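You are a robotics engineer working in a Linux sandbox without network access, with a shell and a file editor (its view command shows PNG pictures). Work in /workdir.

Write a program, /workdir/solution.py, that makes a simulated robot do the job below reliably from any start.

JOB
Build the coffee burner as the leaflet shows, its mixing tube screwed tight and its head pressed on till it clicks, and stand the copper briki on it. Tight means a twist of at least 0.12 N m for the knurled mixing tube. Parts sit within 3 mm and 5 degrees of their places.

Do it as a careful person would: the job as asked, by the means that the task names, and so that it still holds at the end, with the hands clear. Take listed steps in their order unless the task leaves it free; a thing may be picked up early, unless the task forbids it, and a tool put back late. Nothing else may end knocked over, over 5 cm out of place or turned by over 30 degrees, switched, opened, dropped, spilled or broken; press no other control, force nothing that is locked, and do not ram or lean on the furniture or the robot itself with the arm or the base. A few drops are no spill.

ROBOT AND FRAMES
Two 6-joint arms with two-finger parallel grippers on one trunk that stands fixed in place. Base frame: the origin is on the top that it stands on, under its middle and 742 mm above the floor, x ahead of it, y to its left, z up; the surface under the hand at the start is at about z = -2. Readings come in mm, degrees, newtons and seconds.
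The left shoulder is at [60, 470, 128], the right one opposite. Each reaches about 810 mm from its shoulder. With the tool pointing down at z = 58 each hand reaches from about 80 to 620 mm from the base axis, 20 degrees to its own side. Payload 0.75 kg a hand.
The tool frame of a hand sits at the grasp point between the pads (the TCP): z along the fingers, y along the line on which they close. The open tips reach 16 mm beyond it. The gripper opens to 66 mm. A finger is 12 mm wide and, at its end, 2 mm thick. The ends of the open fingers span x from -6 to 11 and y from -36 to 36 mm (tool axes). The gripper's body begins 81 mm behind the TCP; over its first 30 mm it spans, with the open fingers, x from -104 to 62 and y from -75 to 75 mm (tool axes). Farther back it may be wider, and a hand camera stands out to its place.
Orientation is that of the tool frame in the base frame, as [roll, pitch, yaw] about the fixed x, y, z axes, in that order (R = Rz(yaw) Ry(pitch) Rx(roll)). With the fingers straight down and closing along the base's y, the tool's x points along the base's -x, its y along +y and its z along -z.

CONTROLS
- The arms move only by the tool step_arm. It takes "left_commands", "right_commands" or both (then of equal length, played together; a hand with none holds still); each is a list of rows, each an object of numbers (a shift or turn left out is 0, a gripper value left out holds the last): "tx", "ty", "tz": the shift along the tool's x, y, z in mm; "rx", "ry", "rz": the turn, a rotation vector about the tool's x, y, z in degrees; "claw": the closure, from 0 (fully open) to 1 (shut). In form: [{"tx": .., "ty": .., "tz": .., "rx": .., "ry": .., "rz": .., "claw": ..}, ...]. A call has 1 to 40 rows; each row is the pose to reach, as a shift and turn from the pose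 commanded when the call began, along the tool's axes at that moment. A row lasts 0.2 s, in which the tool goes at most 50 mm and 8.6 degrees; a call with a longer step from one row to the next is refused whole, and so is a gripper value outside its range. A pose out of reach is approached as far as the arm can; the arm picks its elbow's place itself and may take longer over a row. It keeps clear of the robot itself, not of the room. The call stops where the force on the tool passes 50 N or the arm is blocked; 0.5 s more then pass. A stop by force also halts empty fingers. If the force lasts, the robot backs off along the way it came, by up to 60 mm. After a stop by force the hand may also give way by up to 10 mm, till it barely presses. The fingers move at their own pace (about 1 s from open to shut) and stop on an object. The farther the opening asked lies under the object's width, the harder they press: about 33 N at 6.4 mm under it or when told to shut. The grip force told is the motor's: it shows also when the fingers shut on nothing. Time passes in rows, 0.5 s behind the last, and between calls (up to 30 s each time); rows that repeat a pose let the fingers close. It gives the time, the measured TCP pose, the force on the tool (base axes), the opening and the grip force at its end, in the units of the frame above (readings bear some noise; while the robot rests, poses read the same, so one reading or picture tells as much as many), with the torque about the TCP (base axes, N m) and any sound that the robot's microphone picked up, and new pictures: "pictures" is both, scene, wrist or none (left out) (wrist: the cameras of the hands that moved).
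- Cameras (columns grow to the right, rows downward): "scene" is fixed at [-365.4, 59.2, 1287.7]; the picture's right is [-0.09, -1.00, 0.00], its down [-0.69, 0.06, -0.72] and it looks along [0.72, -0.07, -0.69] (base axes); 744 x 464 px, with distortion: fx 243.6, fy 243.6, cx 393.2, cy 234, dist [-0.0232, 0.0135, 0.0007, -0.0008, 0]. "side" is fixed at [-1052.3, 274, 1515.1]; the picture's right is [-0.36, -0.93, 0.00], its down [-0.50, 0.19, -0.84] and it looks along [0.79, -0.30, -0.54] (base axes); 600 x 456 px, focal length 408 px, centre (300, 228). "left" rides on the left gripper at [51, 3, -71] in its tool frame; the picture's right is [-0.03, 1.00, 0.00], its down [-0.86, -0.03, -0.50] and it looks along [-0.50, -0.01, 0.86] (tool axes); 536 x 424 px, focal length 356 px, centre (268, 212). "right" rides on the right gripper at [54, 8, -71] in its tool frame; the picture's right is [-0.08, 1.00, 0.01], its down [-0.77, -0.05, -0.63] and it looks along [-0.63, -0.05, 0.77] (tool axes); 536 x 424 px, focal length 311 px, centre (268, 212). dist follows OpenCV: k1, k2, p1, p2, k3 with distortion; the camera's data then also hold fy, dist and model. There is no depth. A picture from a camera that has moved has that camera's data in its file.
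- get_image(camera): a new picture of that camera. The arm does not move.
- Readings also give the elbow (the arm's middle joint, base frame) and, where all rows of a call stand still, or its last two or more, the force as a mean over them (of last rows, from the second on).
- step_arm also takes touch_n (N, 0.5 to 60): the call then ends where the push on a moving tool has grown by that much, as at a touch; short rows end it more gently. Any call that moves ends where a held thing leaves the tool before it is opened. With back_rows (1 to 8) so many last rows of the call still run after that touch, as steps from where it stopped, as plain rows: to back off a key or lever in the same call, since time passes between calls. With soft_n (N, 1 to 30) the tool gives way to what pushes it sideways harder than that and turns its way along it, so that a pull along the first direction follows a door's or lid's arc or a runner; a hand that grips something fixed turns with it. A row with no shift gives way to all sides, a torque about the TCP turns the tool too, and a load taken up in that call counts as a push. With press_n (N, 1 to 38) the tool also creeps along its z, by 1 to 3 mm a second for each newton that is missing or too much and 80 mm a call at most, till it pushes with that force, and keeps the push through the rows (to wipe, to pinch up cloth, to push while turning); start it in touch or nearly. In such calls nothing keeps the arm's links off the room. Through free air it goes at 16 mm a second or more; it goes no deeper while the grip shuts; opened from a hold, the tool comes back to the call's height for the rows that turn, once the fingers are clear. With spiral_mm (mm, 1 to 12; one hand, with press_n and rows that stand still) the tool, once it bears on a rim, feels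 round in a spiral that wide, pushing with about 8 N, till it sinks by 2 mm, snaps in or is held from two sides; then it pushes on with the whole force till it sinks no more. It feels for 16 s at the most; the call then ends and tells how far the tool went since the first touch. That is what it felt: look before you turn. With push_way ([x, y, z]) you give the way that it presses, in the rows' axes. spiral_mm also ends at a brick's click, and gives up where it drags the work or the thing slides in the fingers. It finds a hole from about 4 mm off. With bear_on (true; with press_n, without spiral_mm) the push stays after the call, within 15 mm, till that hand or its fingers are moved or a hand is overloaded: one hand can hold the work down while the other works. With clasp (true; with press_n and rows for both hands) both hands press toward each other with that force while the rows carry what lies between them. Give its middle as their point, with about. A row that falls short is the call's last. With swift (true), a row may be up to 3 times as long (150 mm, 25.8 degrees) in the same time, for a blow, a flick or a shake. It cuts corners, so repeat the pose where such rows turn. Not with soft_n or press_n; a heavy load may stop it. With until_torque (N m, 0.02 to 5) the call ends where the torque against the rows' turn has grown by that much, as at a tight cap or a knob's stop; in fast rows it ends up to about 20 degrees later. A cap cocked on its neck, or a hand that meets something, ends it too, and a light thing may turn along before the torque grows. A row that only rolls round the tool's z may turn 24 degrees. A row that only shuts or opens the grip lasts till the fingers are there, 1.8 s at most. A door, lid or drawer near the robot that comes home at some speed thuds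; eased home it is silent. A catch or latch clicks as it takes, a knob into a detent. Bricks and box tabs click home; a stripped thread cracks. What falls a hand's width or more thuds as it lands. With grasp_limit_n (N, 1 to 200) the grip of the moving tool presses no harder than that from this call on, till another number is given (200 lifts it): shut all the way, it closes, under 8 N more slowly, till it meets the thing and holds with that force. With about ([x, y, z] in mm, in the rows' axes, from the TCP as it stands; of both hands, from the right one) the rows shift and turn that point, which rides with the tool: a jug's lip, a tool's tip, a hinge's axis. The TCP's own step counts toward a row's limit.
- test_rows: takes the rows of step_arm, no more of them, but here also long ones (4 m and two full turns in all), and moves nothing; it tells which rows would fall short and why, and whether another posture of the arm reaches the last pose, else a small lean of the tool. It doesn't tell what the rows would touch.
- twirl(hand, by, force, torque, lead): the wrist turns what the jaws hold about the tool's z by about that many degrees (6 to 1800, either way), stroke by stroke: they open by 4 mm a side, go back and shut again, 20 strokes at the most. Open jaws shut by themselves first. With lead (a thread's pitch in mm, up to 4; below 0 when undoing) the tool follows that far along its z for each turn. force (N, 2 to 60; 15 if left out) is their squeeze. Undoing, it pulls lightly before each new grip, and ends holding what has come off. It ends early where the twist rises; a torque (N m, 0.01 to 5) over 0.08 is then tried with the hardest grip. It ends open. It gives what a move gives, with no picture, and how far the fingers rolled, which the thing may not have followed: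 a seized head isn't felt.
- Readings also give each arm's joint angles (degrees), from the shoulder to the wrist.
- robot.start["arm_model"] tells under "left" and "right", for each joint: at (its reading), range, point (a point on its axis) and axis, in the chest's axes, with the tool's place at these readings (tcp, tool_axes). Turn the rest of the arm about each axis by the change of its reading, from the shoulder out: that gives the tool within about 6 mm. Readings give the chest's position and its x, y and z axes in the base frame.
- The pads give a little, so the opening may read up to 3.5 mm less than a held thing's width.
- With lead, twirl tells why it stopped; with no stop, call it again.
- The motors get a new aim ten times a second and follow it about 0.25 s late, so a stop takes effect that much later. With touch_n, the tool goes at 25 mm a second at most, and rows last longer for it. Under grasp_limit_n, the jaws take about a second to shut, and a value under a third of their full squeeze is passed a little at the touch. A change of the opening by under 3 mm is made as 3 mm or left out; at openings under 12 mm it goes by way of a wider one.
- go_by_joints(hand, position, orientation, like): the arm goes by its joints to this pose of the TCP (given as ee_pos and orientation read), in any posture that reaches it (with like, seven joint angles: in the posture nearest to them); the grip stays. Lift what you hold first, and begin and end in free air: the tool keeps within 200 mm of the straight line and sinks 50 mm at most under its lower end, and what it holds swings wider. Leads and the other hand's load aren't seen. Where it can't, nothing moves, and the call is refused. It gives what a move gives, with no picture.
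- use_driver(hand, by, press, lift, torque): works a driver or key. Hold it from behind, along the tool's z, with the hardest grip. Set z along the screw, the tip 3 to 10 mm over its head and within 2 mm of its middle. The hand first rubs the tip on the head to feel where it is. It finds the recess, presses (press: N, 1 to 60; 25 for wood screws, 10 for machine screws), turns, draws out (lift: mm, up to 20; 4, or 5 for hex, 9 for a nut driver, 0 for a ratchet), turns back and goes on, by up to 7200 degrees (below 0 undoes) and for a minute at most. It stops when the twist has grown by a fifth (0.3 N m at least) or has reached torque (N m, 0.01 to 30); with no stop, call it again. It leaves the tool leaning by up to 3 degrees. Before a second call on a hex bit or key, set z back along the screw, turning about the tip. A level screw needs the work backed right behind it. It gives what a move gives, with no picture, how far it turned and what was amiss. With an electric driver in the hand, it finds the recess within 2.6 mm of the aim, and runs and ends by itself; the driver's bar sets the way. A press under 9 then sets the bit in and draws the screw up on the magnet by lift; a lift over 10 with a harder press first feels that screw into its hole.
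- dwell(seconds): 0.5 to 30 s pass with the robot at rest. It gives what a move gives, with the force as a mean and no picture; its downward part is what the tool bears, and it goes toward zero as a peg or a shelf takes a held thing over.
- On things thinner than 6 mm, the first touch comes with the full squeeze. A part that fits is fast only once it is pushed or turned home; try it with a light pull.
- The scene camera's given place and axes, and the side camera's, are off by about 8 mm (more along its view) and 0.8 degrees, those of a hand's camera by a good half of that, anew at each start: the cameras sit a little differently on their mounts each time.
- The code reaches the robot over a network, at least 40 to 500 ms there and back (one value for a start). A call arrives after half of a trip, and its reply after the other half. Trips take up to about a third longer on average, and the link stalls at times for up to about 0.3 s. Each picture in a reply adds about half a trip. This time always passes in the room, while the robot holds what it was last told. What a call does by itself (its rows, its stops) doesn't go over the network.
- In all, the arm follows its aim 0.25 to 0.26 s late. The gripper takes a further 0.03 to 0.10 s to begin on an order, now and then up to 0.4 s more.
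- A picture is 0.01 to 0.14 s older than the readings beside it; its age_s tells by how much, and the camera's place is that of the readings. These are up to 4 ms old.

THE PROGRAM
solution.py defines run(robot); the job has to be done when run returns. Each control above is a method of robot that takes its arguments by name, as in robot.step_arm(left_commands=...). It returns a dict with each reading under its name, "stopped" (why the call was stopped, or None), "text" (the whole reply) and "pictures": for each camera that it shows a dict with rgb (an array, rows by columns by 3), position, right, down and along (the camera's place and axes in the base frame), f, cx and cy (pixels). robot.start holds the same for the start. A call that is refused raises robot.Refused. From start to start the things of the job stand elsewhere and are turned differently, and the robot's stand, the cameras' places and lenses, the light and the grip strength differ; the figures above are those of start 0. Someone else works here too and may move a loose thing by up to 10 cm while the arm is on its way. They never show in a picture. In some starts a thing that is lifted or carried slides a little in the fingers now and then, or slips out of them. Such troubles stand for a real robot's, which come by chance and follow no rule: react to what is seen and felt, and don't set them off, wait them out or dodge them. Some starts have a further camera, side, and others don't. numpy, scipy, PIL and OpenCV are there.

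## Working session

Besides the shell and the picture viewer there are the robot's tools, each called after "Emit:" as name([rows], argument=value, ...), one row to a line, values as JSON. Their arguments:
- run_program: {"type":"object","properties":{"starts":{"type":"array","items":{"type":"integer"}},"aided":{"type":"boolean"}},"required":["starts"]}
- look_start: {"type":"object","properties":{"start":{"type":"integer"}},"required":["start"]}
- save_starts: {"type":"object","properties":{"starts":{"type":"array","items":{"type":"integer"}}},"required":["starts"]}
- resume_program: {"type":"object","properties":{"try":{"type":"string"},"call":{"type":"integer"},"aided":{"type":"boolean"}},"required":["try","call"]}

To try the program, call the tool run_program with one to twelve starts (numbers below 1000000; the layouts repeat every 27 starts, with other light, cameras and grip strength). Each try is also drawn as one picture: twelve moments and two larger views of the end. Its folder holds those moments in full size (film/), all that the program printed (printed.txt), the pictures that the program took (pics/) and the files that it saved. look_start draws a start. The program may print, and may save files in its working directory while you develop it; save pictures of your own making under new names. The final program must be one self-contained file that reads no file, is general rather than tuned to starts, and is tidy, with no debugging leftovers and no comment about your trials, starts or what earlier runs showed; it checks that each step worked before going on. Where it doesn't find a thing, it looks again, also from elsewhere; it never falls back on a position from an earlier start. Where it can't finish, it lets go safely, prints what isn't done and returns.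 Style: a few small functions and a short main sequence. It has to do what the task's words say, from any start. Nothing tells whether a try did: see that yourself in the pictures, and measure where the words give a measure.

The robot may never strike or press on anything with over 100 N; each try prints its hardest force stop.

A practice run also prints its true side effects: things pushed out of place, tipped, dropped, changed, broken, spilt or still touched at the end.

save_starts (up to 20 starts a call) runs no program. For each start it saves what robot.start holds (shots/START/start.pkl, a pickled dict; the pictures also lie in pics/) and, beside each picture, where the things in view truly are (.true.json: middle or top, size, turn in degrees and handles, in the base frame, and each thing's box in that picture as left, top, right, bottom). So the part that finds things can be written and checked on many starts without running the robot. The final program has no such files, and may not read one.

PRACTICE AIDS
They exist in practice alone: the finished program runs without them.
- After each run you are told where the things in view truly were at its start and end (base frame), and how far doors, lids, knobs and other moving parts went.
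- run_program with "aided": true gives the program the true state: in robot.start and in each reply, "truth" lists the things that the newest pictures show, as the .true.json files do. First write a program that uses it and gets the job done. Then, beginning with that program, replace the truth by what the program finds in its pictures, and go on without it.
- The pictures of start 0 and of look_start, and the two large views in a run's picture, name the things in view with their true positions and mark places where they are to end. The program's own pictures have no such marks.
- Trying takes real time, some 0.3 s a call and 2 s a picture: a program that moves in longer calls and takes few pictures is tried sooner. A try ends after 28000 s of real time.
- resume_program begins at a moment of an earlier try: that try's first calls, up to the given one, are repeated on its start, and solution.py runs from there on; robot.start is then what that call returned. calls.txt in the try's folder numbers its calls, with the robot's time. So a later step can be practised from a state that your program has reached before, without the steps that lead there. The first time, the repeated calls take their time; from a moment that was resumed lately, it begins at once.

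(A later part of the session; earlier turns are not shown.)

```bash
cd /workdir && cat src/c_vis.py src/d_arm.py
```

```text
# ---------------------------------------------------------------- fitting shapes to pictures

NUDGES = [frame(e[:3], e[3:]) for e in 1e-4 * np.eye(6)]


def sample(image, pixels, mode=cv2.INTER_LINEAR):
    pixels = np.asarray(pixels, np.float32)
    values = cv2.remap(image, pixels.reshape(len(pixels), -1, 2), None, mode)
    return values.reshape(pixels.shape[:-1] + image.shape[2:])


class Picture:
    """A picture from a hand's camera, and where its fingers leave it `free`."""

    def __init__(self, arm, data):
        self.arm, self.joints, self.opening = arm, arm.joints, arm.opening
        self.rgb = np.ascontiguousarray(data['rgb'])
        self.f = data['f']
        self.centre = np.array([data['cx'], data['cy']]) - 0.5
        self.tone = cv2.GaussianBlur(np.sqrt(self.rgb.astype(np.float32) + 60) * 26, (0, 0), 0.7)
        self.colour = cv2.blur(np.log(self.rgb.astype(np.float32) + 25) * 100, (3, 3))
        self.free = np.ones(self.rgb.shape[:2], np.uint8)
        gx, gy = cv2.Sobel(self.tone, -1, 1, 0), cv2.Sobel(self.tone, -1, 0, 1)
        way = np.arctan2(2 * (gx * gy).sum(2), (gx * gx - gy * gy).sum(2)) / 2
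        plain = cv2.Canny(gx.astype(np.int16), gy.astype(np.int16), 28, 50, L2gradient=True) == 0
        masks = [plain | (np.abs(np.sin(way - k * np.pi / 12)) > 0.3) for k in range(12)]
        self.to_edge = np.array([cv2.distanceTransform(m.astype(np.uint8), cv2.DIST_L2, 3) for m in masks], np.float16)

    @property
    def pose(self):
        return forward(self.arm.hand, self.joints + self.arm.offset) @ self.arm.eye

    def project(self, points):
        return points[..., :2] / np.maximum(points[..., 2:], 1.0) * self.f + self.centre

    def without(self, pieces):
        """What is left free by these convex pieces (camera frame)."""
        free = self.free.copy()
        for piece in pieces:
            cv2.fillConvexPoly(free, cv2.convexHull(self.project(piece).clip(-3e4, 3e4).astype(np.int32)), 0)
        return cv2.erode(free, np.ones((9, 9)), borderValue=0)

    def mask_fingers(self):
        self.free = self.without([apply(inv(self.arm.eye), finger) for finger in fingers(self.opening, 80)])


def outline(shape, pic, T, others=()):
    """Visible edge pixels of a shape at pose T (camera frame): normals, motion with the shape, brightness step."""
    points, along, step = shape.edges(inv(T)[:3, 3])
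    seen = apply(T, points)
    pixels = pic.project(seen)
    tangent = pic.project(apply(T, points + 0.1 * along)) - pixels
    keep = (seen[:, 2] > 30) & (sample(pic.free, pixels, cv2.INTER_NEAREST) > 0)
    for other, pose in others:
        keep &= ~other.hides(inv(pose)[:3, 3], apply(inv(pose), seen), 1.0)
    normal = (tangent[:, ::-1] * [1, -1])[keep] / norm(tangent[keep], axis=1)[:, None]
    flow = np.stack([(pic.project(apply(T @ nudge, points)) - pixels)[keep] / 1e-4 for nudge in NUDGES], -1)
    return pixels[keep], normal, flow, step[keep]


def edges_across(pic, pixels, normal, step, reach):
    """Offsets, credit (0 to 1) and contrast of the picture's edges along the normals of an outline."""
    s = np.arange(-reach - 1, reach + 1.1, 0.5)
    line = pixels[:, None] + s[:, None] * normal[:, None]
    tone = sum(sample(pic.tone, line + k * (normal[:, ::-1] * [1, -1])[:, None]) for k in (-1, 0, 1)) / 3
    rise = (tone[:, 3:] - tone[:, :-3]) / 1.5
    contrast = norm(rise * (rise * step[:, None, None] >= 0), axis=2)
    a, b, c = contrast[:, :-2], contrast[:, 1:-1], contrast[:, 2:]
    peak = (b > a) & (b >= c)
    offset = s[2:-3] + 0.25 + 0.25 * (c - a) / np.maximum(2 * b - a - c, 1e-6) * peak
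    return offset, peak * b ** 3 / (b ** 3 + 9.0 ** 3), b


def snap(shape, pic, T, guess, cov, others):
    """Pulls an outline onto the nearest edges. Gives the pose, its information and the share of it that matched."""
    for blur in (2.5, 1.5, 1.0, 0.7):
        pixels, normal, flow, step = outline(shape, pic, T, others)
        if len(pixels) < 12:
            return T, np.zeros((6, 6)), 0.0
        J = np.einsum('ni,nij->nj', normal, flow)
        offset, credit, contrast = edges_across(pic, pixels, normal, step, np.ceil(3 * blur))
        pull, change = inv(cov) @ unframe(inv(guess) @ T), np.zeros(6)
        for _ in range(4):
            near = credit * np.exp(-0.5 * ((offset - (J @ change)[:, None]) / blur) ** 2)
            aim = (near * contrast * offset).sum(1) / ((near * contrast).sum(1) + 1e-9)
            weighted = J.T * near.max(1) / (2 * blur) ** 2
            change = np.linalg.solve(weighted @ J + inv(cov), weighted @ aim - pull)
        T = T @ frame(change[:3], change[3:])
    return T, weighted @ J, near.max(1).mean()


def fit(shape, pic, guess, cov, others=()):
    """Searches round a guessed pose (camera frame) for the best match of a shape. Gives what `snap` gives."""
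    pixels, normal, flow, _ = outline(shape, pic, guess, others)
    if len(pixels) < 12:
        return guess, np.zeros((6, 6)), 0.0
    rng, root = np.random.default_rng(0), np.linalg.cholesky(cov)
    some = rng.permutation(len(pixels))[:120]
    way = np.round(np.arctan2(normal[some, 1], normal[some, 0]) * 12 / np.pi).astype(int) % 12
    flow = (flow[some] @ root).reshape(-1, 6)
    _, gain, axes = np.linalg.svd(flow / np.sqrt(len(some)), full_matrices=False)
    trials = 1.3 * rng.normal(size=(3000, 6))
    for blur in (5.0, 3.0, 1.5):
        moved = np.round(pixels[some] + (trials @ flow.T).reshape(len(trials), -1, 2)).astype(int)
        moved = moved.clip(0, np.array(pic.free.shape[::-1]) - 1)
        miss = pic.to_edge[way, moved[..., 1], moved[..., 0]].astype(np.float32) / blur
        best = trials[np.argsort(0.002 * (trials ** 2).sum(1) - (1 / (1 + miss ** 2)).mean(1))[:60]]
        jitter = (rng.normal(size=(1500, 6)) * 0.6 * blur / np.maximum(gain, blur)) @ axes
        trials = np.vstack([best, best.repeat(25, 0) + jitter])
    starts = [np.zeros(6)]
    for trial in best:
        if len(starts) < 5 and all(norm(gain * (axes @ (trial - s))) > 3 for s in starts):
            starts.append(trial)
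    fits = [snap(shape, pic, guess @ frame(*np.split(root @ s, 2)), guess, cov, others) for s in starts]
    return max(fits, key=lambda f: f[2])


# ---------------------------------------------------------------- moving an arm

FRICTION = np.radians([0.27, 0.14, 0.14, 0.1, 0.1, 0.3])  # how far an unloaded joint trails its aim
STIFFNESS = np.array([230, 230, 220, 100, 100, 45]) * 1e3  # N mm per radian
SCATTER = np.radians([0.1, 0.15, 0.15, 0.14, 0.14, 0.15])  # how exactly a joint comes to rest


def sag(q):
    """How far the arm's weight draws each joint from its aim."""
    (s1, s2, s3, s4), (_, c2, c3, c4) = [f([q[1] + CRANK, q[1] + q[2], q[3], q[4]]) for f in (np.sin, np.cos)]
    return np.radians([0, 0.95 * s1 + 0.6 * s2, 0.6 * s2, -0.35 * s2 * s3 * s4, 0.35 * (c2 * s4 + s2 * c3 * c4), 0])


def friction(q):
    return FRICTION + 0.48 * np.abs(sag(q))


class Arm:
    """One arm. `joints` and `aim` are in the robot's own reckoning; `q` and `pose` are corrected by `offset`."""

    def __init__(self, robot, hand):
        self.robot, self.hand = robot, hand
        self.offset = np.zeros(6)
        self.held = self.hold = None
        self.gap = self.grip = OPEN  # the opening before and after the fingers last shut
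        self.clicked = False
        self.table_tone = None  # the table's colour to its camera
        self.read(robot.start)
        self.aim, self.aim_known = self.joints, False
        camera = robot.start['pictures'][hand]
        axes = Rotation.from_matrix(np.array([camera['right'], camera['down'], camera['along']]).T)
        self.eye = inv(self.pose) @ frame(camera['position'], axes.as_rotvec())

    @property
    def q(self):
        return self.joints + self.offset

    @property
    def pose(self):
        return forward(self.hand, self.q)

    def read(self, reply):
        self.joints, self.opening = read_joints(reply, self.hand), reply[self.hand + '_gripper_width']
        self.clicked |= any(sound in reply.get('heard', '') for sound in ('snap', 'click'))
        if self.held:
            self.held.pose = self.pose @ self.hold
        return reply

    def rows(self, aims, claw=None):
        """One step_arm call through the given joint aims."""
        start, rows = inv(forward(self.hand, self.aim)), []
        for aim in aims:
            step = unframe(start @ forward(self.hand, aim)) * np.repeat([1, 180 / np.pi], 3)
            rows.append(dict(zip(('tx', 'ty', 'tz', 'rx', 'ry', 'rz'), step.tolist())))
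            if claw is not None:
                rows[-1]['claw'] = float(np.clip(claw, 0, 1))
        reply = self.read(self.robot.step_arm(**{self.hand + '_commands': rows}))
        self.aim = aims[-1]
        stopped = reply['stopped'] or 'short by' in reply['text'] and 'out of reach'
        if stopped:
            self.aim, self.aim_known = self.joints - sag(self.q), False
        if self.held and ('left the tool' in reply['text'] or self.opening < self.grip / 2):
            thing, self.held = self.held, None
            thing.pose, thing.lost = thing.taken_from, True
            raise Trouble(f'the {thing.kind} slipped out of the fingers')
        if stopped:
            raise Trouble(f'the {self.hand} arm fell short ({stopped})')
        return reply

    def regain_aim(self):
        """Rows count from the commanded pose. In free air, this sets that pose anew."""
        aim = self.joints - sag(self.q) - (0, 0.02, 0, 0, 0, 0)
        T = forward(self.hand, aim)
        angles = Rotation.from_matrix(T[:3, :3]).as_euler('xyz', degrees=True)
        self.read(self.robot.go_by_joints(hand=self.hand, position=T[:3, 3].tolist(), orientation=angles.tolist()))
        self.aim, self.aim_known = aim, True

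    def move(self, *path, trim=0):
        """Goes through the joint positions of `path`, allowing for sag and friction."""
        aims = [q - self.offset - sag(q) + trim + friction(q) * (1000 * (q - before)).clip(-1, 1)
                for before, q in zip((self.q, *path), path)]
        steps = []
        for a, b in zip([self.aim] + aims, aims):
            poses = [forward(self.hand, q) for q in np.linspace(a, b, 9)]
            hops = np.array([unframe(inv(p) @ n) for p, n in zip(poses, poses[1:])]) * 8
            count = int(max(norm(hops[:, :3], axis=1).max() / 30, norm(hops[:, 3:], axis=1).max() / 0.13)) + 1
            steps += list(np.linspace(a, b, count + 1)[1:])
        while len(steps) > 20:
            self.rows(steps[:20])
            steps = steps[20:]
        self.rows(steps + steps[-1:])

    def slide(self, goal):
        """Goes straight to a tool pose."""
        step = unframe(inv(self.pose) @ goal)
        shares = np.linspace(0, 1, 2 + int(norm(step[:3]) / 6))[1:]
        self.move(*[inverse(self.hand, self.pose @ frame(s * step[:3], s * step[3:])) for s in shares])

    def settle(self, goal, tip, across, height=1.5):
        """Nudges as few joints as it can till the point `tip` (tool frame) is within these bounds of its goal."""
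        want, trim = inverse(self.hand, goal), 0
        J = jacobian(self.hand, want, apply(goal, tip)) / np.array([[across, across, height, 0.025, 0.025, 0.02]]).T
        for _ in range(16):
            miss = J @ (want - self.q)
            if np.abs(miss).max() < 1:
                return True
            steps = [np.linalg.pinv(J * use) @ miss * use for use in product((0, 1), repeat=6) if any(use)]
            step = min(steps, key=lambda s: norm(miss - J @ s) ** 2 + norm(J * SCATTER * (s != 0)) ** 2 / 3)
            self.move(self.q + step, trim=trim)
            lag, play = self.joints - self.aim - sag(self.q) + trim, friction(self.q) + SCATTER
            trim = (trim - lag + lag.clip(-play, play)).clip(-0.021, 0.021)
        return False

    def sink(self, depth):
        """Lowers the hand by the shoulder alone, so that the other joints stay where they have settled."""
        lever = norm((self.pose[:3, 3] - shoulder(self.hand))[:2])
        aim = self.joints - sag(self.q) + (0, depth / lever + friction(self.q)[1], 0, 0, 0, 0)
        return self.rows([*np.linspace(self.aim, aim, 4)[1:], aim])

    def wiggle(self, tip, middle, radius):
        """Circles the point `tip` round `middle` by the wrist."""
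        turn = np.linalg.pinv(jacobian(self.hand, self.q, tip)[:2] * (0, 0, 0, 1, 1, 0))
        aim = np.r_[self.aim[:3], (self.joints - sag(self.q))[3:]] + turn @ (middle - tip)[:2]
        return self.rows([aim + radius * turn @ (np.cos(a), np.sin(a)) for a in 1.4 * np.arange(9)] + [aim] * 2)

    def press(self, force):
        """Bears down on what the hand touches with so many newtons; 0 takes all load off."""
        aim = self.joints - sag(self.q) - force * jacobian(self.hand, self.q, self.pose[:3, 3])[2] / STIFFNESS
        return self.rows([*np.linspace(self.aim, aim, 4)[1:], aim])

    def roll(self, angle):
        """Turns the last joint alone. Gives the torque on it."""
        aim = self.aim + (0, 0, 0, 0, 0, angle)
        return self.rows([*np.linspace(self.aim, aim, 2 + int(abs(angle) / 0.14))[1:], aim])[self.hand + '_ft_torque'][2]

    def set_opening(self, opening):
        return self.rows([self.aim] * 3, claw=1 - opening / OPEN)

    def picture(self):
        pic = Picture(self, self.robot.get_image(camera=self.hand)['pictures'][self.hand])
        pic.mask_fingers()
        return pic
```

```bash
cd /workdir && cat src/e_bench.py src/g_plan.py
```

```text
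# ---------------------------------------------------------------- the bench and what is on it

class Thing:
    def __init__(self, kind, shape, pose=None):
        self.kind, self.shape, self.pose = kind, shape, pose
        self.seat = None  # its pose in the body's frame, once it is on the burner
        self.slot = None  # its place in the rack, till it is set down elsewhere
        self.taken_from = None  # its pose when it was last picked up
        self.lost = False
        self.misses = []  # the hands and grasp poses that have failed on it


def strain(q):
    """How awkward a posture is; infinite beyond the joints' ranges."""
    room = np.minimum(q - LOWEST, HIGHEST - q)
    if room.min() < 0:
        return np.inf
    return (np.exp(-5 * room) + 8 * np.exp(-room * (40, 40, 15, 40, 40, 30))).sum() + 0.2 * abs(q[3]) + 0.05 * abs(q[5])


def unlike(a, b):
    return norm((a - b) * (1, 2, 2, 1, 1, 0.6))


class Bench:
    """The two arms, and where the things are as far as is known."""

    def __init__(self, robot):
        self.arms = [Arm(robot, hand) for hand in SIDE]
        self.size, self.table, self.shapes = 1.0, -5.0, make_shapes(1.0)
        kinds = ['body', 'briki', 'cap', 'head', 'rack', 'tube'] + ['rest'] * 4
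        self.kit = [Thing(kind, self.shapes[kind]) for kind in kinds]
        self.body, self.briki, self.cap, self.head, self.rack, self.tube, *self.rests = self.kit
        self.leaflet = Thing('leaflet', LEAFLET)
        self.fixtures = [self.leaflet, Thing('mast', MAST, np.eye(4)),
                         *[Thing('pedestal', PEDESTAL, frame(shoulder(hand))) for hand in SIDE]]
        self.rng = np.random.default_rng(0)
        self.overview = []  # pictures of the table that are yet to be searched

    def others(self, *things):
        return [t for t in self.kit + self.fixtures if t.pose is not None and t not in things]

    def set_pose(self, thing, pose):
        thing.pose = pose
        for arm in self.arms:
            if arm.held is thing:
                arm.hold = inv(arm.pose) @ pose
        for part in self.kit:
            if part.seat is not None:
                part.pose = self.body.pose @ part.seat

    def scene(self, arm, camera, *but):
        """The shapes of all things but these, with their poses in the frame of the arm's camera."""
        return [(t.shape, inv(arm.eye) @ arm.hold if t is arm.held else inv(camera) @ t.pose)
                for t in self.others(*but) if not t.lost]

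    def match(self, pic, thing, guess, cov):
        """Fits a thing to a picture. Gives its pose, the information on that pose and a score."""
        T, info, score = fit(thing.shape, pic, inv(pic.pose) @ guess, cov, self.scene(pic.arm, pic.pose, thing))
        return pic.pose @ T, info, score

    def clearance(self, arm, q, opening=None, ignore=()):
        """The gap that the arm at joints q, with what it holds, leaves to everything else."""
        T, upper = forward(arm.hand, q), upper_arm(arm.hand, q)
        balls = hand_balls(arm.opening if opening is None else opening)
        if arm.held and arm.held not in ignore:
            corners = apply(arm.hold, arm.held.shape.corners)
            balls = np.vstack([balls, np.c_[corners, np.zeros(len(corners))][::1 + len(corners) // 40]])
        hand = np.c_[apply(T, balls[:, :3]), balls[:, 3]]
        forearm = np.linspace(np.r_[apply(T, -TOOL * UP), 40], np.r_[apply(upper, UPPER * UP), 35], 8)
        along = apply(inv(upper), hand[:, :3])
        gap = min(40, (norm(along - along.clip(0, UPPER * UP), axis=1) - hand[:, 3]).min() - 55)
        balls = np.vstack([hand, forearm])
        gap = min(gap, (balls[:, 2] - balls[:, 3])[balls[:, 3] > 10].min() - self.table)
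        mast_as_reckoned = Thing('mast', MAST, T @ inv(forward(arm.hand, q - arm.offset - sag(q))))
        for thing in self.others(arm.held, *ignore) + [mast_as_reckoned]:
            points = apply(inv(thing.pose), balls[:, :3])
            near = np.maximum(thing.shape.low - points, points - thing.shape.high).max(1) - balls[:, 3] < gap
            if near.any():
                gap = min(gap, (thing.shape.gaps(points[near]).min(1) - balls[near, 3]).min())
        return gap

    def route(self, arm, goal):
        """Joint positions that lead to the goal through free air, grown from both ends; or None."""
        ends = [(forward(arm.hand, q), self.clearance(arm, q) - 2) for q in (arm.q, goal)]

        def free(a, b, margin):
            for q in self.rng.permutation(np.linspace(a, b, 3 + int(norm((b - a) * (35, 35, 30, 15, 15, 10))))):
                T = forward(arm.hand, q)
                if T[2, 3] < min(110, *[end[2, 3] - 3 + 0.2 * apart(T, end) for end, _ in ends]) \
                        or self.clearance(arm, q) < min(margin, *[gap + 0.2 * apart(T, end) for end, gap in ends]):
                    return False
            return True

        if free(arm.q, goal, 25):
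            return [goal]
        trees = [[arm.q]], [[goal]]
        for n, margin in enumerate(np.linspace(25, 8, 240)):
            tree, other = trees[n % 2], trees[1 - n % 2]
            branch = tree[self.rng.integers(len(tree))]
            T = forward(arm.hand, branch[-1])
            shift = self.rng.normal((0, 0, 55), 25) + (shoulder(arm.hand) - T[:3, 3]) * self.rng.uniform(0, 0.15)
            q = inverse(arm.hand, frame(shift) @ T).clip(LOWEST, HIGHEST)
            if free(branch[-1], q, margin):
                tree.append(branch + [q])
                for rest in other[:1] + other[1:][-3:]:
                    if free(q, rest[-1], margin):
                        path = tree[-1] + rest[::-1]
                        return path[-2::-1] if n % 2 else path[1:]
        return None

    def travel(self, arm, goal):
        """Takes an arm to these joints, after the other one has made room."""
        for other in self.arms:
            if other is not arm and abs(other.q[0]) > 0.2:
                self.drive(other, overhead(other.hand, 0, 170, 320))
        self.drive(arm, goal)

    def drive(self, arm, goal):
        if not arm.aim_known:
            arm.regain_aim()
        path = self.route(arm, goal)
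        if path is None:
            raise Trouble(f'the {arm.hand} arm has no free way')
        arm.move(*path)

    def viewpoints(self, arm, point, distances, stray=0.0):
        """Random free postures that show a point clear of the fingers. Some keep the hand turned as it is."""
        found = []
        for n in range(2000):
            tilt, spin = frame(turn=self.rng.normal(0, (0.35, 0.35, 0))), rot('z', self.rng.uniform(0, 2 * np.pi))
            T = tilt @ spin @ rot('y', np.pi + 0.2) if n % 6 else arm.pose
            T[:3, 3] = point
            centre = arm.eye[:3, 3] + self.rng.uniform(*distances) * self.rng.normal((-0.34, 0, 0.94), (0, stray, 0))
            q = inverse(arm.hand, T @ frame(-centre))
            if len(found) < 50 and strain(q) < 1.2 and self.clearance(arm, q) > 32:
                found.append(q)
        return found


# ---------------------------------------------------------------- calibration

def calibrate_eye(arm, pics):
    """Finds the camera's place on the hand from the outline of the open fingers."""
    fits = []
    for pic in pics:
        pic.free[:] = 1
        fits.append(fit(OPEN_FINGERS, pic, inv(arm.eye), np.diag([5, 4, 5, 0.006, 0.006, 0.006]) ** 2))
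    best = sorted(fits, key=lambda f: -f[2])[:3]
    arm.eye = inv(frame(*np.split(np.median([unframe(arm.eye @ f[0]) for f in best], 0), 2))) @ arm.eye
    for pic in pics:
        pic.mask_fingers()


def body_views(bench, arm):
    """Pictures of the body from postures that differ as much as can be, each with the body's pose in it."""
    postures = bench.viewpoints(arm, apply(bench.body.pose, 85 * UP), (165, 250))
    views, taken, guess = [], [arm.q], bench.body.pose
    while postures and len(views) < 4 and len(taken) < 7:
        postures.sort(key=lambda q: min(unlike(q, t) for t in taken))
        taken.append(postures.pop())
        bench.travel(arm, taken[-1])
        pic = arm.picture()
        pose, _, _ = bench.match(pic, bench.body, guess, spread(guess, (22, 22, 12, 0.06, 0.06, 0.08), guess @ up(95)))
        pose, info, score = bench.match(pic, bench.body, pose, spread(pose, (4, 4, 6, 0.04, 0.04, 0.08), pose @ up(95)))
        if score > 0.52:
            views.append((pic, inv(pic.pose) @ pose, info))
    return views


def solve_offsets(bench, views):
    """The joint offsets, camera twists, kit size and body pose that explain the views, and each view's misfit."""
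    start = bench.body.pose
    sigmas = np.r_[([0.02, 0.015, 0.02, 0.06, 0.04, 0.04] + [0.003] * 3) * 2, 50, 50, 4, 0.2, 0.05]
    floor = spread(np.eye(4), (0.25, 0.25, 0.25, 0.0015, 0.0015, 0.0015), up(95))
    weights = [inv(np.linalg.cholesky(inv(info) + floor)) for _, _, info in views]

    def body(x):
        return frame(x[18:21]) @ start @ rot('z', x[21])

    def misfits(x):
        rows = []
        for (pic, T, _), weight in zip(views, weights):
            own = x[9 * bench.arms.index(pic.arm):]
            camera = forward(pic.arm.hand, pic.joints + own[:6]) @ frame(turn=own[6:9]) @ pic.arm.eye
            rows.append(weight @ unframe(inv(camera @ frame(T[:3, 3] * x[22]) @ T) @ body(x)))
        return np.array(rows)

    x = least_squares(lambda x: np.r_[misfits(x).ravel(), x / sigmas], np.zeros(23), x_scale=sigmas, method='lm').x
    return x[:18].reshape(2, 9), 1 + x[22], body(x), norm(misfits(x), axis=1)


def calibrate(bench):
    """Brings both arms and the kit's size into one frame, with the body as the target. Gives its pictures."""
    views = [view for arm in bench.arms[::-1] * 2 for view in body_views(bench, arm)]
    while all(sum(view[0].arm is arm for view in views) >= 6 for arm in bench.arms):
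        offsets, size, pose, misfit = solve_offsets(bench, views)
        print('cal', np.degrees(offsets).round(1).tolist(), round(size, 3), pose[:3, 3].round(1), misfit.round(1))  # DEBUG
        if misfit.max() < 7:
            for arm, x in zip(bench.arms, offsets):
                arm.offset, arm.eye = x[:6], frame(turn=x[6:]) @ arm.eye
            bench.size, bench.table, bench.body.pose, bench.shapes = size, pose[2, 3], pose, make_shapes(size)
            for thing in bench.kit:
                thing.shape = bench.shapes[thing.kind]
            return [view[0] for view in views]
        views.pop(misfit.argmax())
    raise Trouble('the views of the body do not agree')


# ---------------------------------------------------------------- choosing the next move

Grasp = namedtuple('Grasp', 'pose width gap cost')  # pose: the tool in the part's frame; gap: the opening before
Move = namedtuple('Move', 'cost arm grasp start goal seat')  # seat: the goal in the body's frame, or None

BRUSH = -5  # how far a hand that has to put something down may be in the way of its neighbours
ROUND = ('tube', 'head', 'cap')
LEANS = [0, 12, -12, 25, -25, 41, -41, 49, -49]
STEEP = [70, -70, 90, -90, 110, -110, 130, -130]
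# The ways to take each part, at size 1: the width between the pads, the point between them, how far the finger
# tips reach past that point, the sides to take it from, the leans about the closing line, the play and a cost.
GRIPS = dict(
    tube=[(22, (0, 0, 20), 7, turns(1), LEANS + STEEP, 14, 0),
          (22, (0, 0, 20), 5, turns(1), LEANS, 10, 2),
          (40, (0, 0, 20), 7, [rot('x', np.pi / 2), rot('x', -np.pi / 2)], [0], 12, 2)],
    head=[(42.4, (0, 0, 8.5), 4.5, turns(1), LEANS, 14, 0)],
    cap=[(43.6, (0, 0, 10.4), 4.5, turns(1), LEANS, 14, 0)],
    rest=[(42.5, (-14.5, 0, 66), 10, turns(4)[1::2], LEANS, 10, 0),
          (4, (0, 0, 60), 8, turns(2), LEANS, 12, 2.5),
          (14, (0, 0, 42), 5, turns(4)[1::2], LEANS[3:], 12, 5),
          (14, (0, 0, 42), -2.6, turns(4)[1::2], LEANS[5:], 12, 7),
          (14, (0, 0, 42), -0.4, turns(4)[1::2], STEEP, 12, 7)],
    briki=[(52, (0, 0, 61.5), 11, turns(16), LEANS, 18, 0)])


def grasps(bench, thing):
    for width, point, past, sides, leans, play, cost in GRIPS[thing.kind]:
        gap = min(OPEN, width * bench.size + play)
        balls = hand_balls(gap)
        for side, lean in product(sides, np.radians(leans)):
            pose = frame(bench.size * np.array(point)) @ side @ rot('y', np.pi + lean) @ frame((-3.3, 0, past - 15.5))
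            if (thing.shape.gaps(apply(pose, balls[:, :3])).min(1) - balls[:, 3]).min() > 2:
                yield Grasp(pose, width * bench.size, gap, cost)


def tip_height(thing, pose, grasp):
    """How far the finger tips stay above what a thing at this pose rests on."""
    return apply(pose @ grasp.pose, np.vstack(fingers(grasp.gap)))[:, 2].min() - apply(pose, thing.shape.corners)[:, 2].min()


def stance(bench, arm, grasp, thing, pose):
    """The cost of bringing a grasp down on a thing at this pose, and the pose, turned to suit if the thing is round."""
    options = []
    for turn in turns(24 if thing.kind in ROUND else 1):
        T = pose @ turn @ grasp.pose
        if T[2, 2] < -0.62 and tip_height(thing, pose @ turn, grasp) > -1:
            qs = [inverse(arm.hand, T), inverse(arm.hand, up(50) @ T)]
            options.append((max(map(strain, qs)) + 2 * np.arccos(min(1, -T[2, 2])) ** 2, pose @ turn, qs))
    best = np.inf, pose
    for cost, pose, qs in sorted(options, key=lambda option: option[0]):
        if cost + 0.3 < best[0]:
            gap = min(bench.clearance(arm, q, grasp.gap, [thing]) for q in qs)
            if gap > (BRUSH if arm.held else 0.5):
                best = min(best, (cost + (3 / gap if gap > 1 else 5 - 2 * gap), pose), key=lambda option: option[0])
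    return best[0] + grasp.cost / 2, best[1]


def free_spots(bench, thing):
    """Clear places on the table between the arms."""
    spots = box(np.arange(50, 301, 50), np.arange(-300, 301, 50), [bench.table])
    room = np.min([t.shape.gaps(apply(inv(t.pose), spots + z * UP)).min(1)
                   for t in bench.others(thing) for z in (5, 70)], 0)
    return [frame(spot) for spot in spots[room > 50]]


def free_sockets(bench):
    seats = [turn @ frame(bench.size * np.array([50, 0, 89.7])) for turn in turns(4)]
    return [seat for seat in seats if all(rest.seat is None or apart(rest.seat, seat) > 10 for rest in bench.rests)]


def sockets_for(bench, thing):
    return [(bench.body.pose @ seat, seat) for seat in free_sockets(bench) if thing.kind == 'rest']


def table_places(bench, thing):
    ways = dict(tube=turns(1) + ON_SIDE[::3], briki=turns(4), rest=ON_FACE[::7]).get(thing.kind, turns(1))
    places = [(spot @ resting(thing, way), None) for spot in free_spots(bench, thing) for way in ways]
    return places[::3] if thing.kind == 'rest' else places


def next_move(bench, thing, seat):
    """The first move of the easiest way to bring a thing to its seat, by two stopovers at most."""
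    keys = [(arm, Grasp(inv(arm.hold), arm.opening, arm.gap, 0)) for arm in bench.arms if arm.held]
    holding = bool(keys)
    keys += product(bench.arms, grasps(bench, thing))

    def weigh(pose):
        costs, poses = zip(*[stance(bench, arm, grasp, thing, pose) for arm, grasp in keys])
        return np.array(costs), poses

    first, starts = (np.where(np.arange(len(keys)), np.inf, 0), [thing.pose]) if holding else weigh(thing.pose)
    first = first + [sum(3 for hand, T in thing.misses if hand == a.hand and norm(T - g.pose) < 3) for a, g in keys]
    places, tables, sockets = [], [], sockets_for(bench, thing)
    for more, enough in (([(bench.body.pose @ seat, seat)], 8), (sockets, 25), (table_places(bench, thing), 0)):
        places += more
        tables += [weigh(pose) for pose, _ in more]
        costs = np.array([table[0] for table in tables])
        hops = (costs[:, None] + costs).min(2) + 3
        total = first + costs + np.r_[0, np.minimum(hops[0], (hops + hops[0]).min(1))[1:]][:, None]
        if more and total.min() < enough or first.min() == np.inf:
            break
    place, key = np.unravel_index(total.argmin(), total.shape)
    return Move(total.min(), *keys[key], starts[key], tables[place][1][key], places[place][1])


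def next_rest(bench):
    """The hardest free socket, while the others can still serve as stopovers, and the rest that suits it best."""
    rests, sockets = [rest for rest in bench.rests if rest.seat is None], free_sockets(bench)
    costs = np.array([[next_move(bench, rest, seat).cost for rest in rests] for seat in sockets])
    hardest = np.where(np.isfinite(costs), costs, 0).max(1).argmax()
    return rests[costs[hardest].argmin()], sockets[hardest]


def roll_range(bench, arm):
    """The longest free run of the last joint's angles with the hand upright on the tube."""
    q, runs = inverse(arm.hand, bench.body.pose @ up(116 * bench.size) @ rot('y', np.pi)), [[]]
    for q[5] in np.radians(np.arange(-150, 151, 10)):
        above = inverse(arm.hand, up(45) @ forward(arm.hand, q))
        if all(strain(p) < np.inf and bench.clearance(arm, p, 36, [bench.tube, bench.head]) > 4 for p in (q, above)):
            runs[-1].append(q[5])
        else:
            runs.append([])
    return max(runs, key=len)


def upright_hand(bench):
    """The arm that works best straight over the burner, and the angles to which its last joint can go there."""
    arm, rolls = max([(arm, roll_range(bench, arm)) for arm in bench.arms],
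                     key=lambda option: len(option[1]) - norm(shoulder(option[0].hand) - bench.body.pose[:3, 3]) / 30)
    if len(rolls) < 6:
        raise Trouble('no hand has room over the burner')
    return arm, rolls
```

```bash
cd /workdir && cat src/f_find.py
```

```text
# ---------------------------------------------------------------- finding things

Looks = namedtuple('Looks', 'tint girth levels ways good')
WHITE, DARK, BRASS, COPPER = (-1, 0, 2), (-1, 0, 0.3), (0.5, 0.4, -1), (1, -0.5, -0.5)
ON_SIDE = [turn @ rot('y', np.pi / 2) @ up(-20) for turn in turns(16)]
ON_FACE = [turn @ rot('x', s * np.pi / 2) @ up(-40) for turn in turns(24) for s in (1, -1)]
ON_HANDLE = [turn @ rot('x', s * 1.6) @ rot('z', s * -0.21) @ up(-30) for turn in turns(16) for s in (1, -1)]
# For each kind: the weights of red, green and blue that set it off from the table, the widest patch of that tint
# (pixels) and the heights at which to seek it, the ways in which it may rest on the table, and the share of its
# outline that has to match.
LOOKS = {'body': Looks(WHITE, 401, [91], turns(16), 0.45),
         'leaflet': Looks(WHITE, 601, [5], [rot('z', angle) for angle in np.linspace(-0.9, 0.9, 37)], 0),
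         'briki': Looks(COPPER, 201, [10, 35, 50], turns(16) + ON_HANDLE, 0.45),
         'cap': Looks(DARK, 71, [10], turns(1), 0.55),
         'head': Looks(WHITE, 71, [14], turns(1), 0.42),
         'rack': Looks(DARK, 41, [30, 48, 66], turns(36), 0.45),
         'tube': Looks(BRASS, 61, [11], ON_SIDE, 0.42),
         'rest': Looks(DARK, 31, [2], ON_FACE, 0.5)}
GRID = box(range(-140, 560, 4), range(-560, 560, 4), [0]).reshape(-1, 280, 3)
LOOKOUTS = [(10, 160, 320), (45, 160, 320), (80, 160, 320), (112, 160, 320),
            (106, 270, 290), (82, 340, 280), (62, 340, 280), (40, 270, 300)]


def survey(bench, arm):
    """Pictures of the arm's half of the table from high above it, each time from somewhat other places."""
    pics = []
    if not arm.held:
        arm.set_opening(OPEN)
    for lookout in LOOKOUTS:
        bench.travel(arm, overhead(arm.hand, *lookout) + bench.rng.uniform(-1, 1, 6) * (0.08, 0, 0, 0, 0, 0.3))
        pics.append(arm.picture())
    return pics


def table_tone(pics):
    """The colour that fills most of the space between the arms."""
    tones = []
    for pic in pics:
        pixels = pic.project(apply(inv(pic.pose), box(range(0, 350, 20), range(-340, 340, 20), [0])))
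        tones.append(sample(pic.colour, pixels)[sample(pic.free, pixels, cv2.INTER_NEAREST) > 0])
    return np.median(np.vstack(tones), 0)


def resting(thing, way):
    return up(-apply(way, thing.shape.corners)[:, 2].min()) @ way


def tint_field(bench, pics, thing, *unmasked):
    """A function that tells how much the thing's tint stands out at points in space, on average over the pictures."""
    looks, layers = LOOKS[thing.kind], []
    for pic in pics:
        scene = bench.scene(pic.arm, pic.pose, thing, *unmasked)
        free = pic.without([apply(T, piece) for shape, T in scene for piece in shape.pieces])
        tint = ((pic.colour - pic.arm.table_tone) @ np.float32(looks.tint)).clip(0)
        layers.append((pic, inv(pic.pose), free, cv2.morphologyEx(tint, cv2.MORPH_TOPHAT, np.ones([looks.girth] * 2))))

    def field(points):
        total, count = 0, 0.3
        for pic, back, free, tint in layers:
            seen = apply(back, points)
            pixels = pic.project(seen)
            weight = sample(free, pixels, cv2.INTER_NEAREST) * (400 / norm(seen, axis=2)) ** 2
            total, count = total + weight * sample(tint, pixels), count + weight
        return total / count

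    return field


def table_poses(bench, pics, thing):
    """For the three spots on the table where the thing's sections stand out most: its poses, the likeliest first."""
    shape, looks, field = thing.shape, LOOKS[thing.kind], tint_field(bench, pics, thing)
    ways = [resting(thing, way) for way in looks.ways]
    ring = 12 + 0.15 * (shape.high - shape.low)[:2].min()
    reach = int(norm(apply(ways[0], shape.corners)[:, :2], axis=1).max() + ring) // 4 * 4
    steps, scores = range(-reach, reach + 1, 4), np.zeros((len(ways), *GRID.shape[:2]))
    for height in bench.size * np.array(looks.levels):
        tint = field(GRID + (bench.table + height) * UP)
        for way, score in zip(ways, scores):
            points = apply(inv(way), box(steps, steps, [height]))
            gap = np.where(points[:, 0] < 80, shape.gaps(points).min(1), np.inf).reshape(len(steps), -1)
            inside, around = gap < 2, (gap > 4) & (gap < ring)
            score += cv2.filter2D(tint, -1, inside / inside.sum() - around / around.sum(), borderType=cv2.BORDER_CONSTANT)
    scores /= 1 + (GRID[..., 1] / 500) ** 6  # the space between the arms comes first
    for _ in range(3):
        near = norm(GRID - GRID.reshape(-1, 3)[scores.max(0).argmax()], axis=2) < 20
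        spots, best = GRID[near][scores[:, near].argmax(1)], scores[:, near].max(1)
        print('      tint', round(best.max() / len(looks.levels), 1))  # DEBUG
        yield [frame(spots[k] + bench.table * UP) @ ways[k] for k in np.argsort(-best)]
        scores[:, cv2.dilate(near.astype(np.uint8), np.ones((7, 7))) > 0] = -np.inf


def odd_poses(bench, pics, thing):
    """The same for a thing that lies on or leans against something: poses of any tilt, jostled till they fit."""
    field, rng = tint_field(bench, pics, thing, bench.rack), bench.rng
    inner = rng.uniform(thing.shape.low, thing.shape.high, (3000, 3))
    inner = inner[thing.shape.gaps(inner).min(1) < 0][:80]
    space = np.vstack([GRID + (bench.table + height) * UP for height in range(2, 70, 8)])
    scores = cv2.blur(field(space), (5, 5))
    for _ in range(3):
        spot = space.reshape(-1, 3)[scores.argmax()]
        poses, best = np.c_[np.tile(spot, (150, 1)), rng.normal(0, 2, (150, 3))], np.zeros(150)
        for step in np.geomspace(10, 0.4, 200):
            new = poses + rng.normal(0, step, poses.shape) * np.repeat([1, 0.05], 3)
            fits = field((inner - inner.mean(0)) @ Rotation.from_rotvec(-new[:, 3:]).as_matrix() + new[:, None, :3])
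            better = fits.mean(1) > best
            poses[better], best[better] = new[better], fits[better].mean(1)
        print('      odd tint', round(scores.max(), 1), round(best.max(), 1))  # DEBUG
        yield [frame(p[:3], p[3:]) @ frame(-inner.mean(0)) for p in poses[np.argsort(-best)[:8]]]
        scores[norm(space - spot, axis=2) < 60] = 0


def sight(bench, pic, camera, thing, pose):
    """The share of a thing's outline that this picture would show with the camera at another pose."""
    T = inv(camera) @ pose
    seen = outline(thing.shape, pic, T, bench.scene(pic.arm, camera, thing))[0]
    return len(seen) / len(thing.shape.edges(inv(T)[:3, 3])[0])


def best_match(bench, pics, thing, poses, doubt):
    """Fits these poses at one spot to the pictures that show it best. Gives the best mean score and its pose."""
    shares = np.array([np.mean([sight(bench, pic, pic.pose, thing, pose) for pose in poses[::5]]) for pic in pics])
    order = np.argsort(-shares ** 2 / [apart(pic.pose, poses[0]) for pic in pics])
    pics = [pics[k] for k in order if shares[k] > 0.5 * shares.max()]
    if shares.max() < 0.2:
        return 0, poses[0]

    def rate(pose, count):
        middle = frame(apply(pose, thing.shape.pieces[0].mean(0)))
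        cov = spread(pose, (doubt, doubt, doubt / 3, doubt / 500, doubt / 500, 0.13), middle)
        fits = [bench.match(pic, thing, pose, cov) for pic in pics[:count]]
        best = max(fits, key=lambda f: f[2])[0]
        level = frame((*best[:2, 3], pose[2, 3]), unframe(best @ inv(pose))[3:] * UP) @ frame(-pose[:3, 3]) @ pose
        return np.mean([score for _, _, score in fits]), level

    finalists = sorted((rate(pose, 2) for pose in poses), key=lambda r: -r[0])[:5]
    return max((rate(pose, 5) for _, pose in finalists), key=lambda r: r[0])


def search(bench, pics, thing, places=(), doubt=5):
    """Finds a thing at one of these places, or else anywhere: the first clear match, or the best fair one."""
    good, best = LOOKS[thing.kind].good, (0, None)
    for poses in chain(zip(places), table_poses(bench, pics, thing), odd_poses(bench, pics, thing)):
        found = best_match(bench, pics, thing, poses, doubt)
        print('   search', thing.kind, round(found[0], 2), found[1][:3, 3], found[1][2, :3])  # DEBUG
        best = max(best, found, key=lambda match: match[0])
        if best[0] > good + 0.12:
            break
    if best[0] < good - 0.08:
        raise Trouble(f'the {thing.kind} is not found')
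    thing.lost = False
    bench.set_pose(thing, best[1])


def find_knob(bench, pics):
    """Turns the body's pose by quarter turns till its dark knob is on the side where the pictures show it."""
    def contrast(pic, pose):
        across = bench.size * box((67, 71), (-10, 0, 10), [81.5])
        pixels = pic.project(apply(inv(pic.pose) @ pose @ rot('z', -np.pi / 4), across))
        left, knob, right = sample(pic.colour, pixels).reshape(2, 3, 3).mean((0, 2))
        return max(0, min(left, right) - knob) * sample(pic.free, pixels, cv2.INTER_NEAREST).all()

    poses = [bench.body.pose @ turn for turn in turns(4)]
    print('   knob', [round(sum(contrast(pic, pose) for pic in pics)) for pose in poses])  # DEBUG
    bench.set_pose(bench.body, max(poses, key=lambda pose: sum(contrast(pic, pose) for pic in pics)))


def look(bench, pic, thing, sigmas, axes=None):
    """Updates a thing's pose from a picture or, if that does not show it well, from another one taken nearby."""
    arm, enough = pic.arm, 0.35 if thing is bench.body else 0.8

    def share(q):
        camera = forward(arm.hand, q) @ arm.eye
        broadside = abs((inv(thing.pose) @ camera)[1, 3]) / 60 if thing.kind == 'rest' else 1
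        return min(1, broadside, sight(bench, pic, camera, thing, thing.pose) / enough)

    for again in (False, True):
        if again or share(arm.q) < 0.6:
            postures = bench.viewpoints(arm, apply(thing.pose, thing.shape.pieces[0].mean(0)), (150, 220), 0.25)
            bench.travel(arm, max(postures or [arm.q], key=lambda q: share(q) - 0.15 * unlike(q, arm.q)))
            pic = arm.picture()
        pose, _, score = bench.match(pic, thing, thing.pose, spread(thing.pose, sigmas, axes))
        print(f'   #{pic.n} look', thing.kind, round(score, 2), pose[:3, 3] - thing.pose[:3, 3], np.degrees(unframe(pose @ inv(thing.pose))[3:]))  # DEBUG
        if score > LOOKS[thing.kind].good:
            bench.set_pose(thing, pose)
            return pic
    thing.lost = True
    raise Trouble(f'the {thing.kind} is not seen where it should be')


def look_for_neck(bench, pic):
    """Turns the tube's pose end for end if that fits the picture clearly better."""
    tube = bench.tube
    poses = tube.pose, tube.pose @ up(34 * bench.size) @ rot('x', np.pi)
    (as_thought, _), (turned, pose) = [best_match(bench, [pic], tube, [pose], 3) for pose in poses]
    print('   neck', round(as_thought, 2), round(turned, 2))  # DEBUG
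    if turned > as_thought + 0.08:
        tube.pose = pose


def look_in_hand(bench, pic):
    """Sees how the held thing has settled between the fingers."""
    thing = pic.arm.held
    cov = spread(thing.pose, (2, 0.5, 2, 0.025, 0.09, 0.04), pic.arm.pose @ up(8))
    pose, _, score = bench.match(pic, thing, thing.pose, cov)
    print(f'   #{pic.n} in hand', thing.kind, round(score, 2), pose[:3, 3] - thing.pose[:3, 3], np.degrees(unframe(pose @ inv(thing.pose))[3:]))  # DEBUG
    if score > 0.25:
        bench.set_pose(thing, pose)


def look_at_body(bench, pic, turn=0.04):
    return look(bench, pic, bench.body, (4, 4, 1, 0.003, 0.003, turn), bench.body.pose @ up(100))


def look_from_above(bench, arm):
    """Looks at the body from as nearly straight above as the arm can."""
    top = apply(bench.body.pose, 95 * UP)
    postures = bench.viewpoints(arm, top, (240, 300)) or [arm.q]
    bench.travel(arm, min(postures, key=lambda q: norm((forward(arm.hand, q) @ arm.eye)[:2, 3] - top[:2])))
    return look_at_body(bench, arm.picture(), 0.15)


def find_rack(bench, pics):
    """Finds the rack together with the pot rests that stand in it."""
    rack, racked = bench.rack, [rest for rest in bench.rests if rest.slot is not None]
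    whole = Thing('rack', Shape(rack.shape.pieces + [p + rest.slot for rest in racked for p in rest.shape.pieces], step=3))
    for rest in racked:
        rest.pose = None
    search(bench, pics, whole)
    rack.pose, rack.lost = whole.pose, False
    for rest in racked:
        rest.pose = rack.pose @ frame(rest.slot)


def find_lost(bench):
    """Searches the table for all that is not known to be in its place."""
    if not any(thing.lost for thing in bench.kit):
        return
    pics = bench.overview or [pic for arm in bench.arms for pic in survey(bench, arm)]
    bench.overview = []
    bench.rack.lost |= any(rest.lost and rest.slot is not None for rest in bench.rests)
    for thing in [thing for thing in bench.kit if thing.lost]:
        if thing is bench.rack:
            find_rack(bench, pics)
        else:
            places = [pose for pose, _ in sockets_for(bench, thing)]
            search(bench, pics, thing, places if thing.pose is None else [thing.pose] + places)
        if thing is bench.body:
            find_knob(bench, pics)
    report(bench, pics)  # DEBUG


def get_bearings(bench):
    """Looks over the table, finds the body and calibrates the cameras and the arms."""
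    pics = []
    for arm in bench.arms:
        own = survey(bench, arm)
        calibrate_eye(arm, own)
        arm.table_tone = table_tone(own)
        pics += own
    search(bench, pics, bench.body, doubt=18)
    bench.leaflet.pose = next(table_poses(bench, pics, bench.leaflet))[0]
    find_knob(bench, pics + calibrate(bench))
    bench.leaflet.pose = next(table_poses(bench, pics, bench.leaflet))[0]
    for rest, y in zip(bench.rests, (-54, -18, 18, 54)):
        rest.slot = bench.size * np.array([0, y, 5])
    for thing in bench.kit:
        thing.lost = thing.pose is None and thing.slot is None
    bench.overview = pics
```

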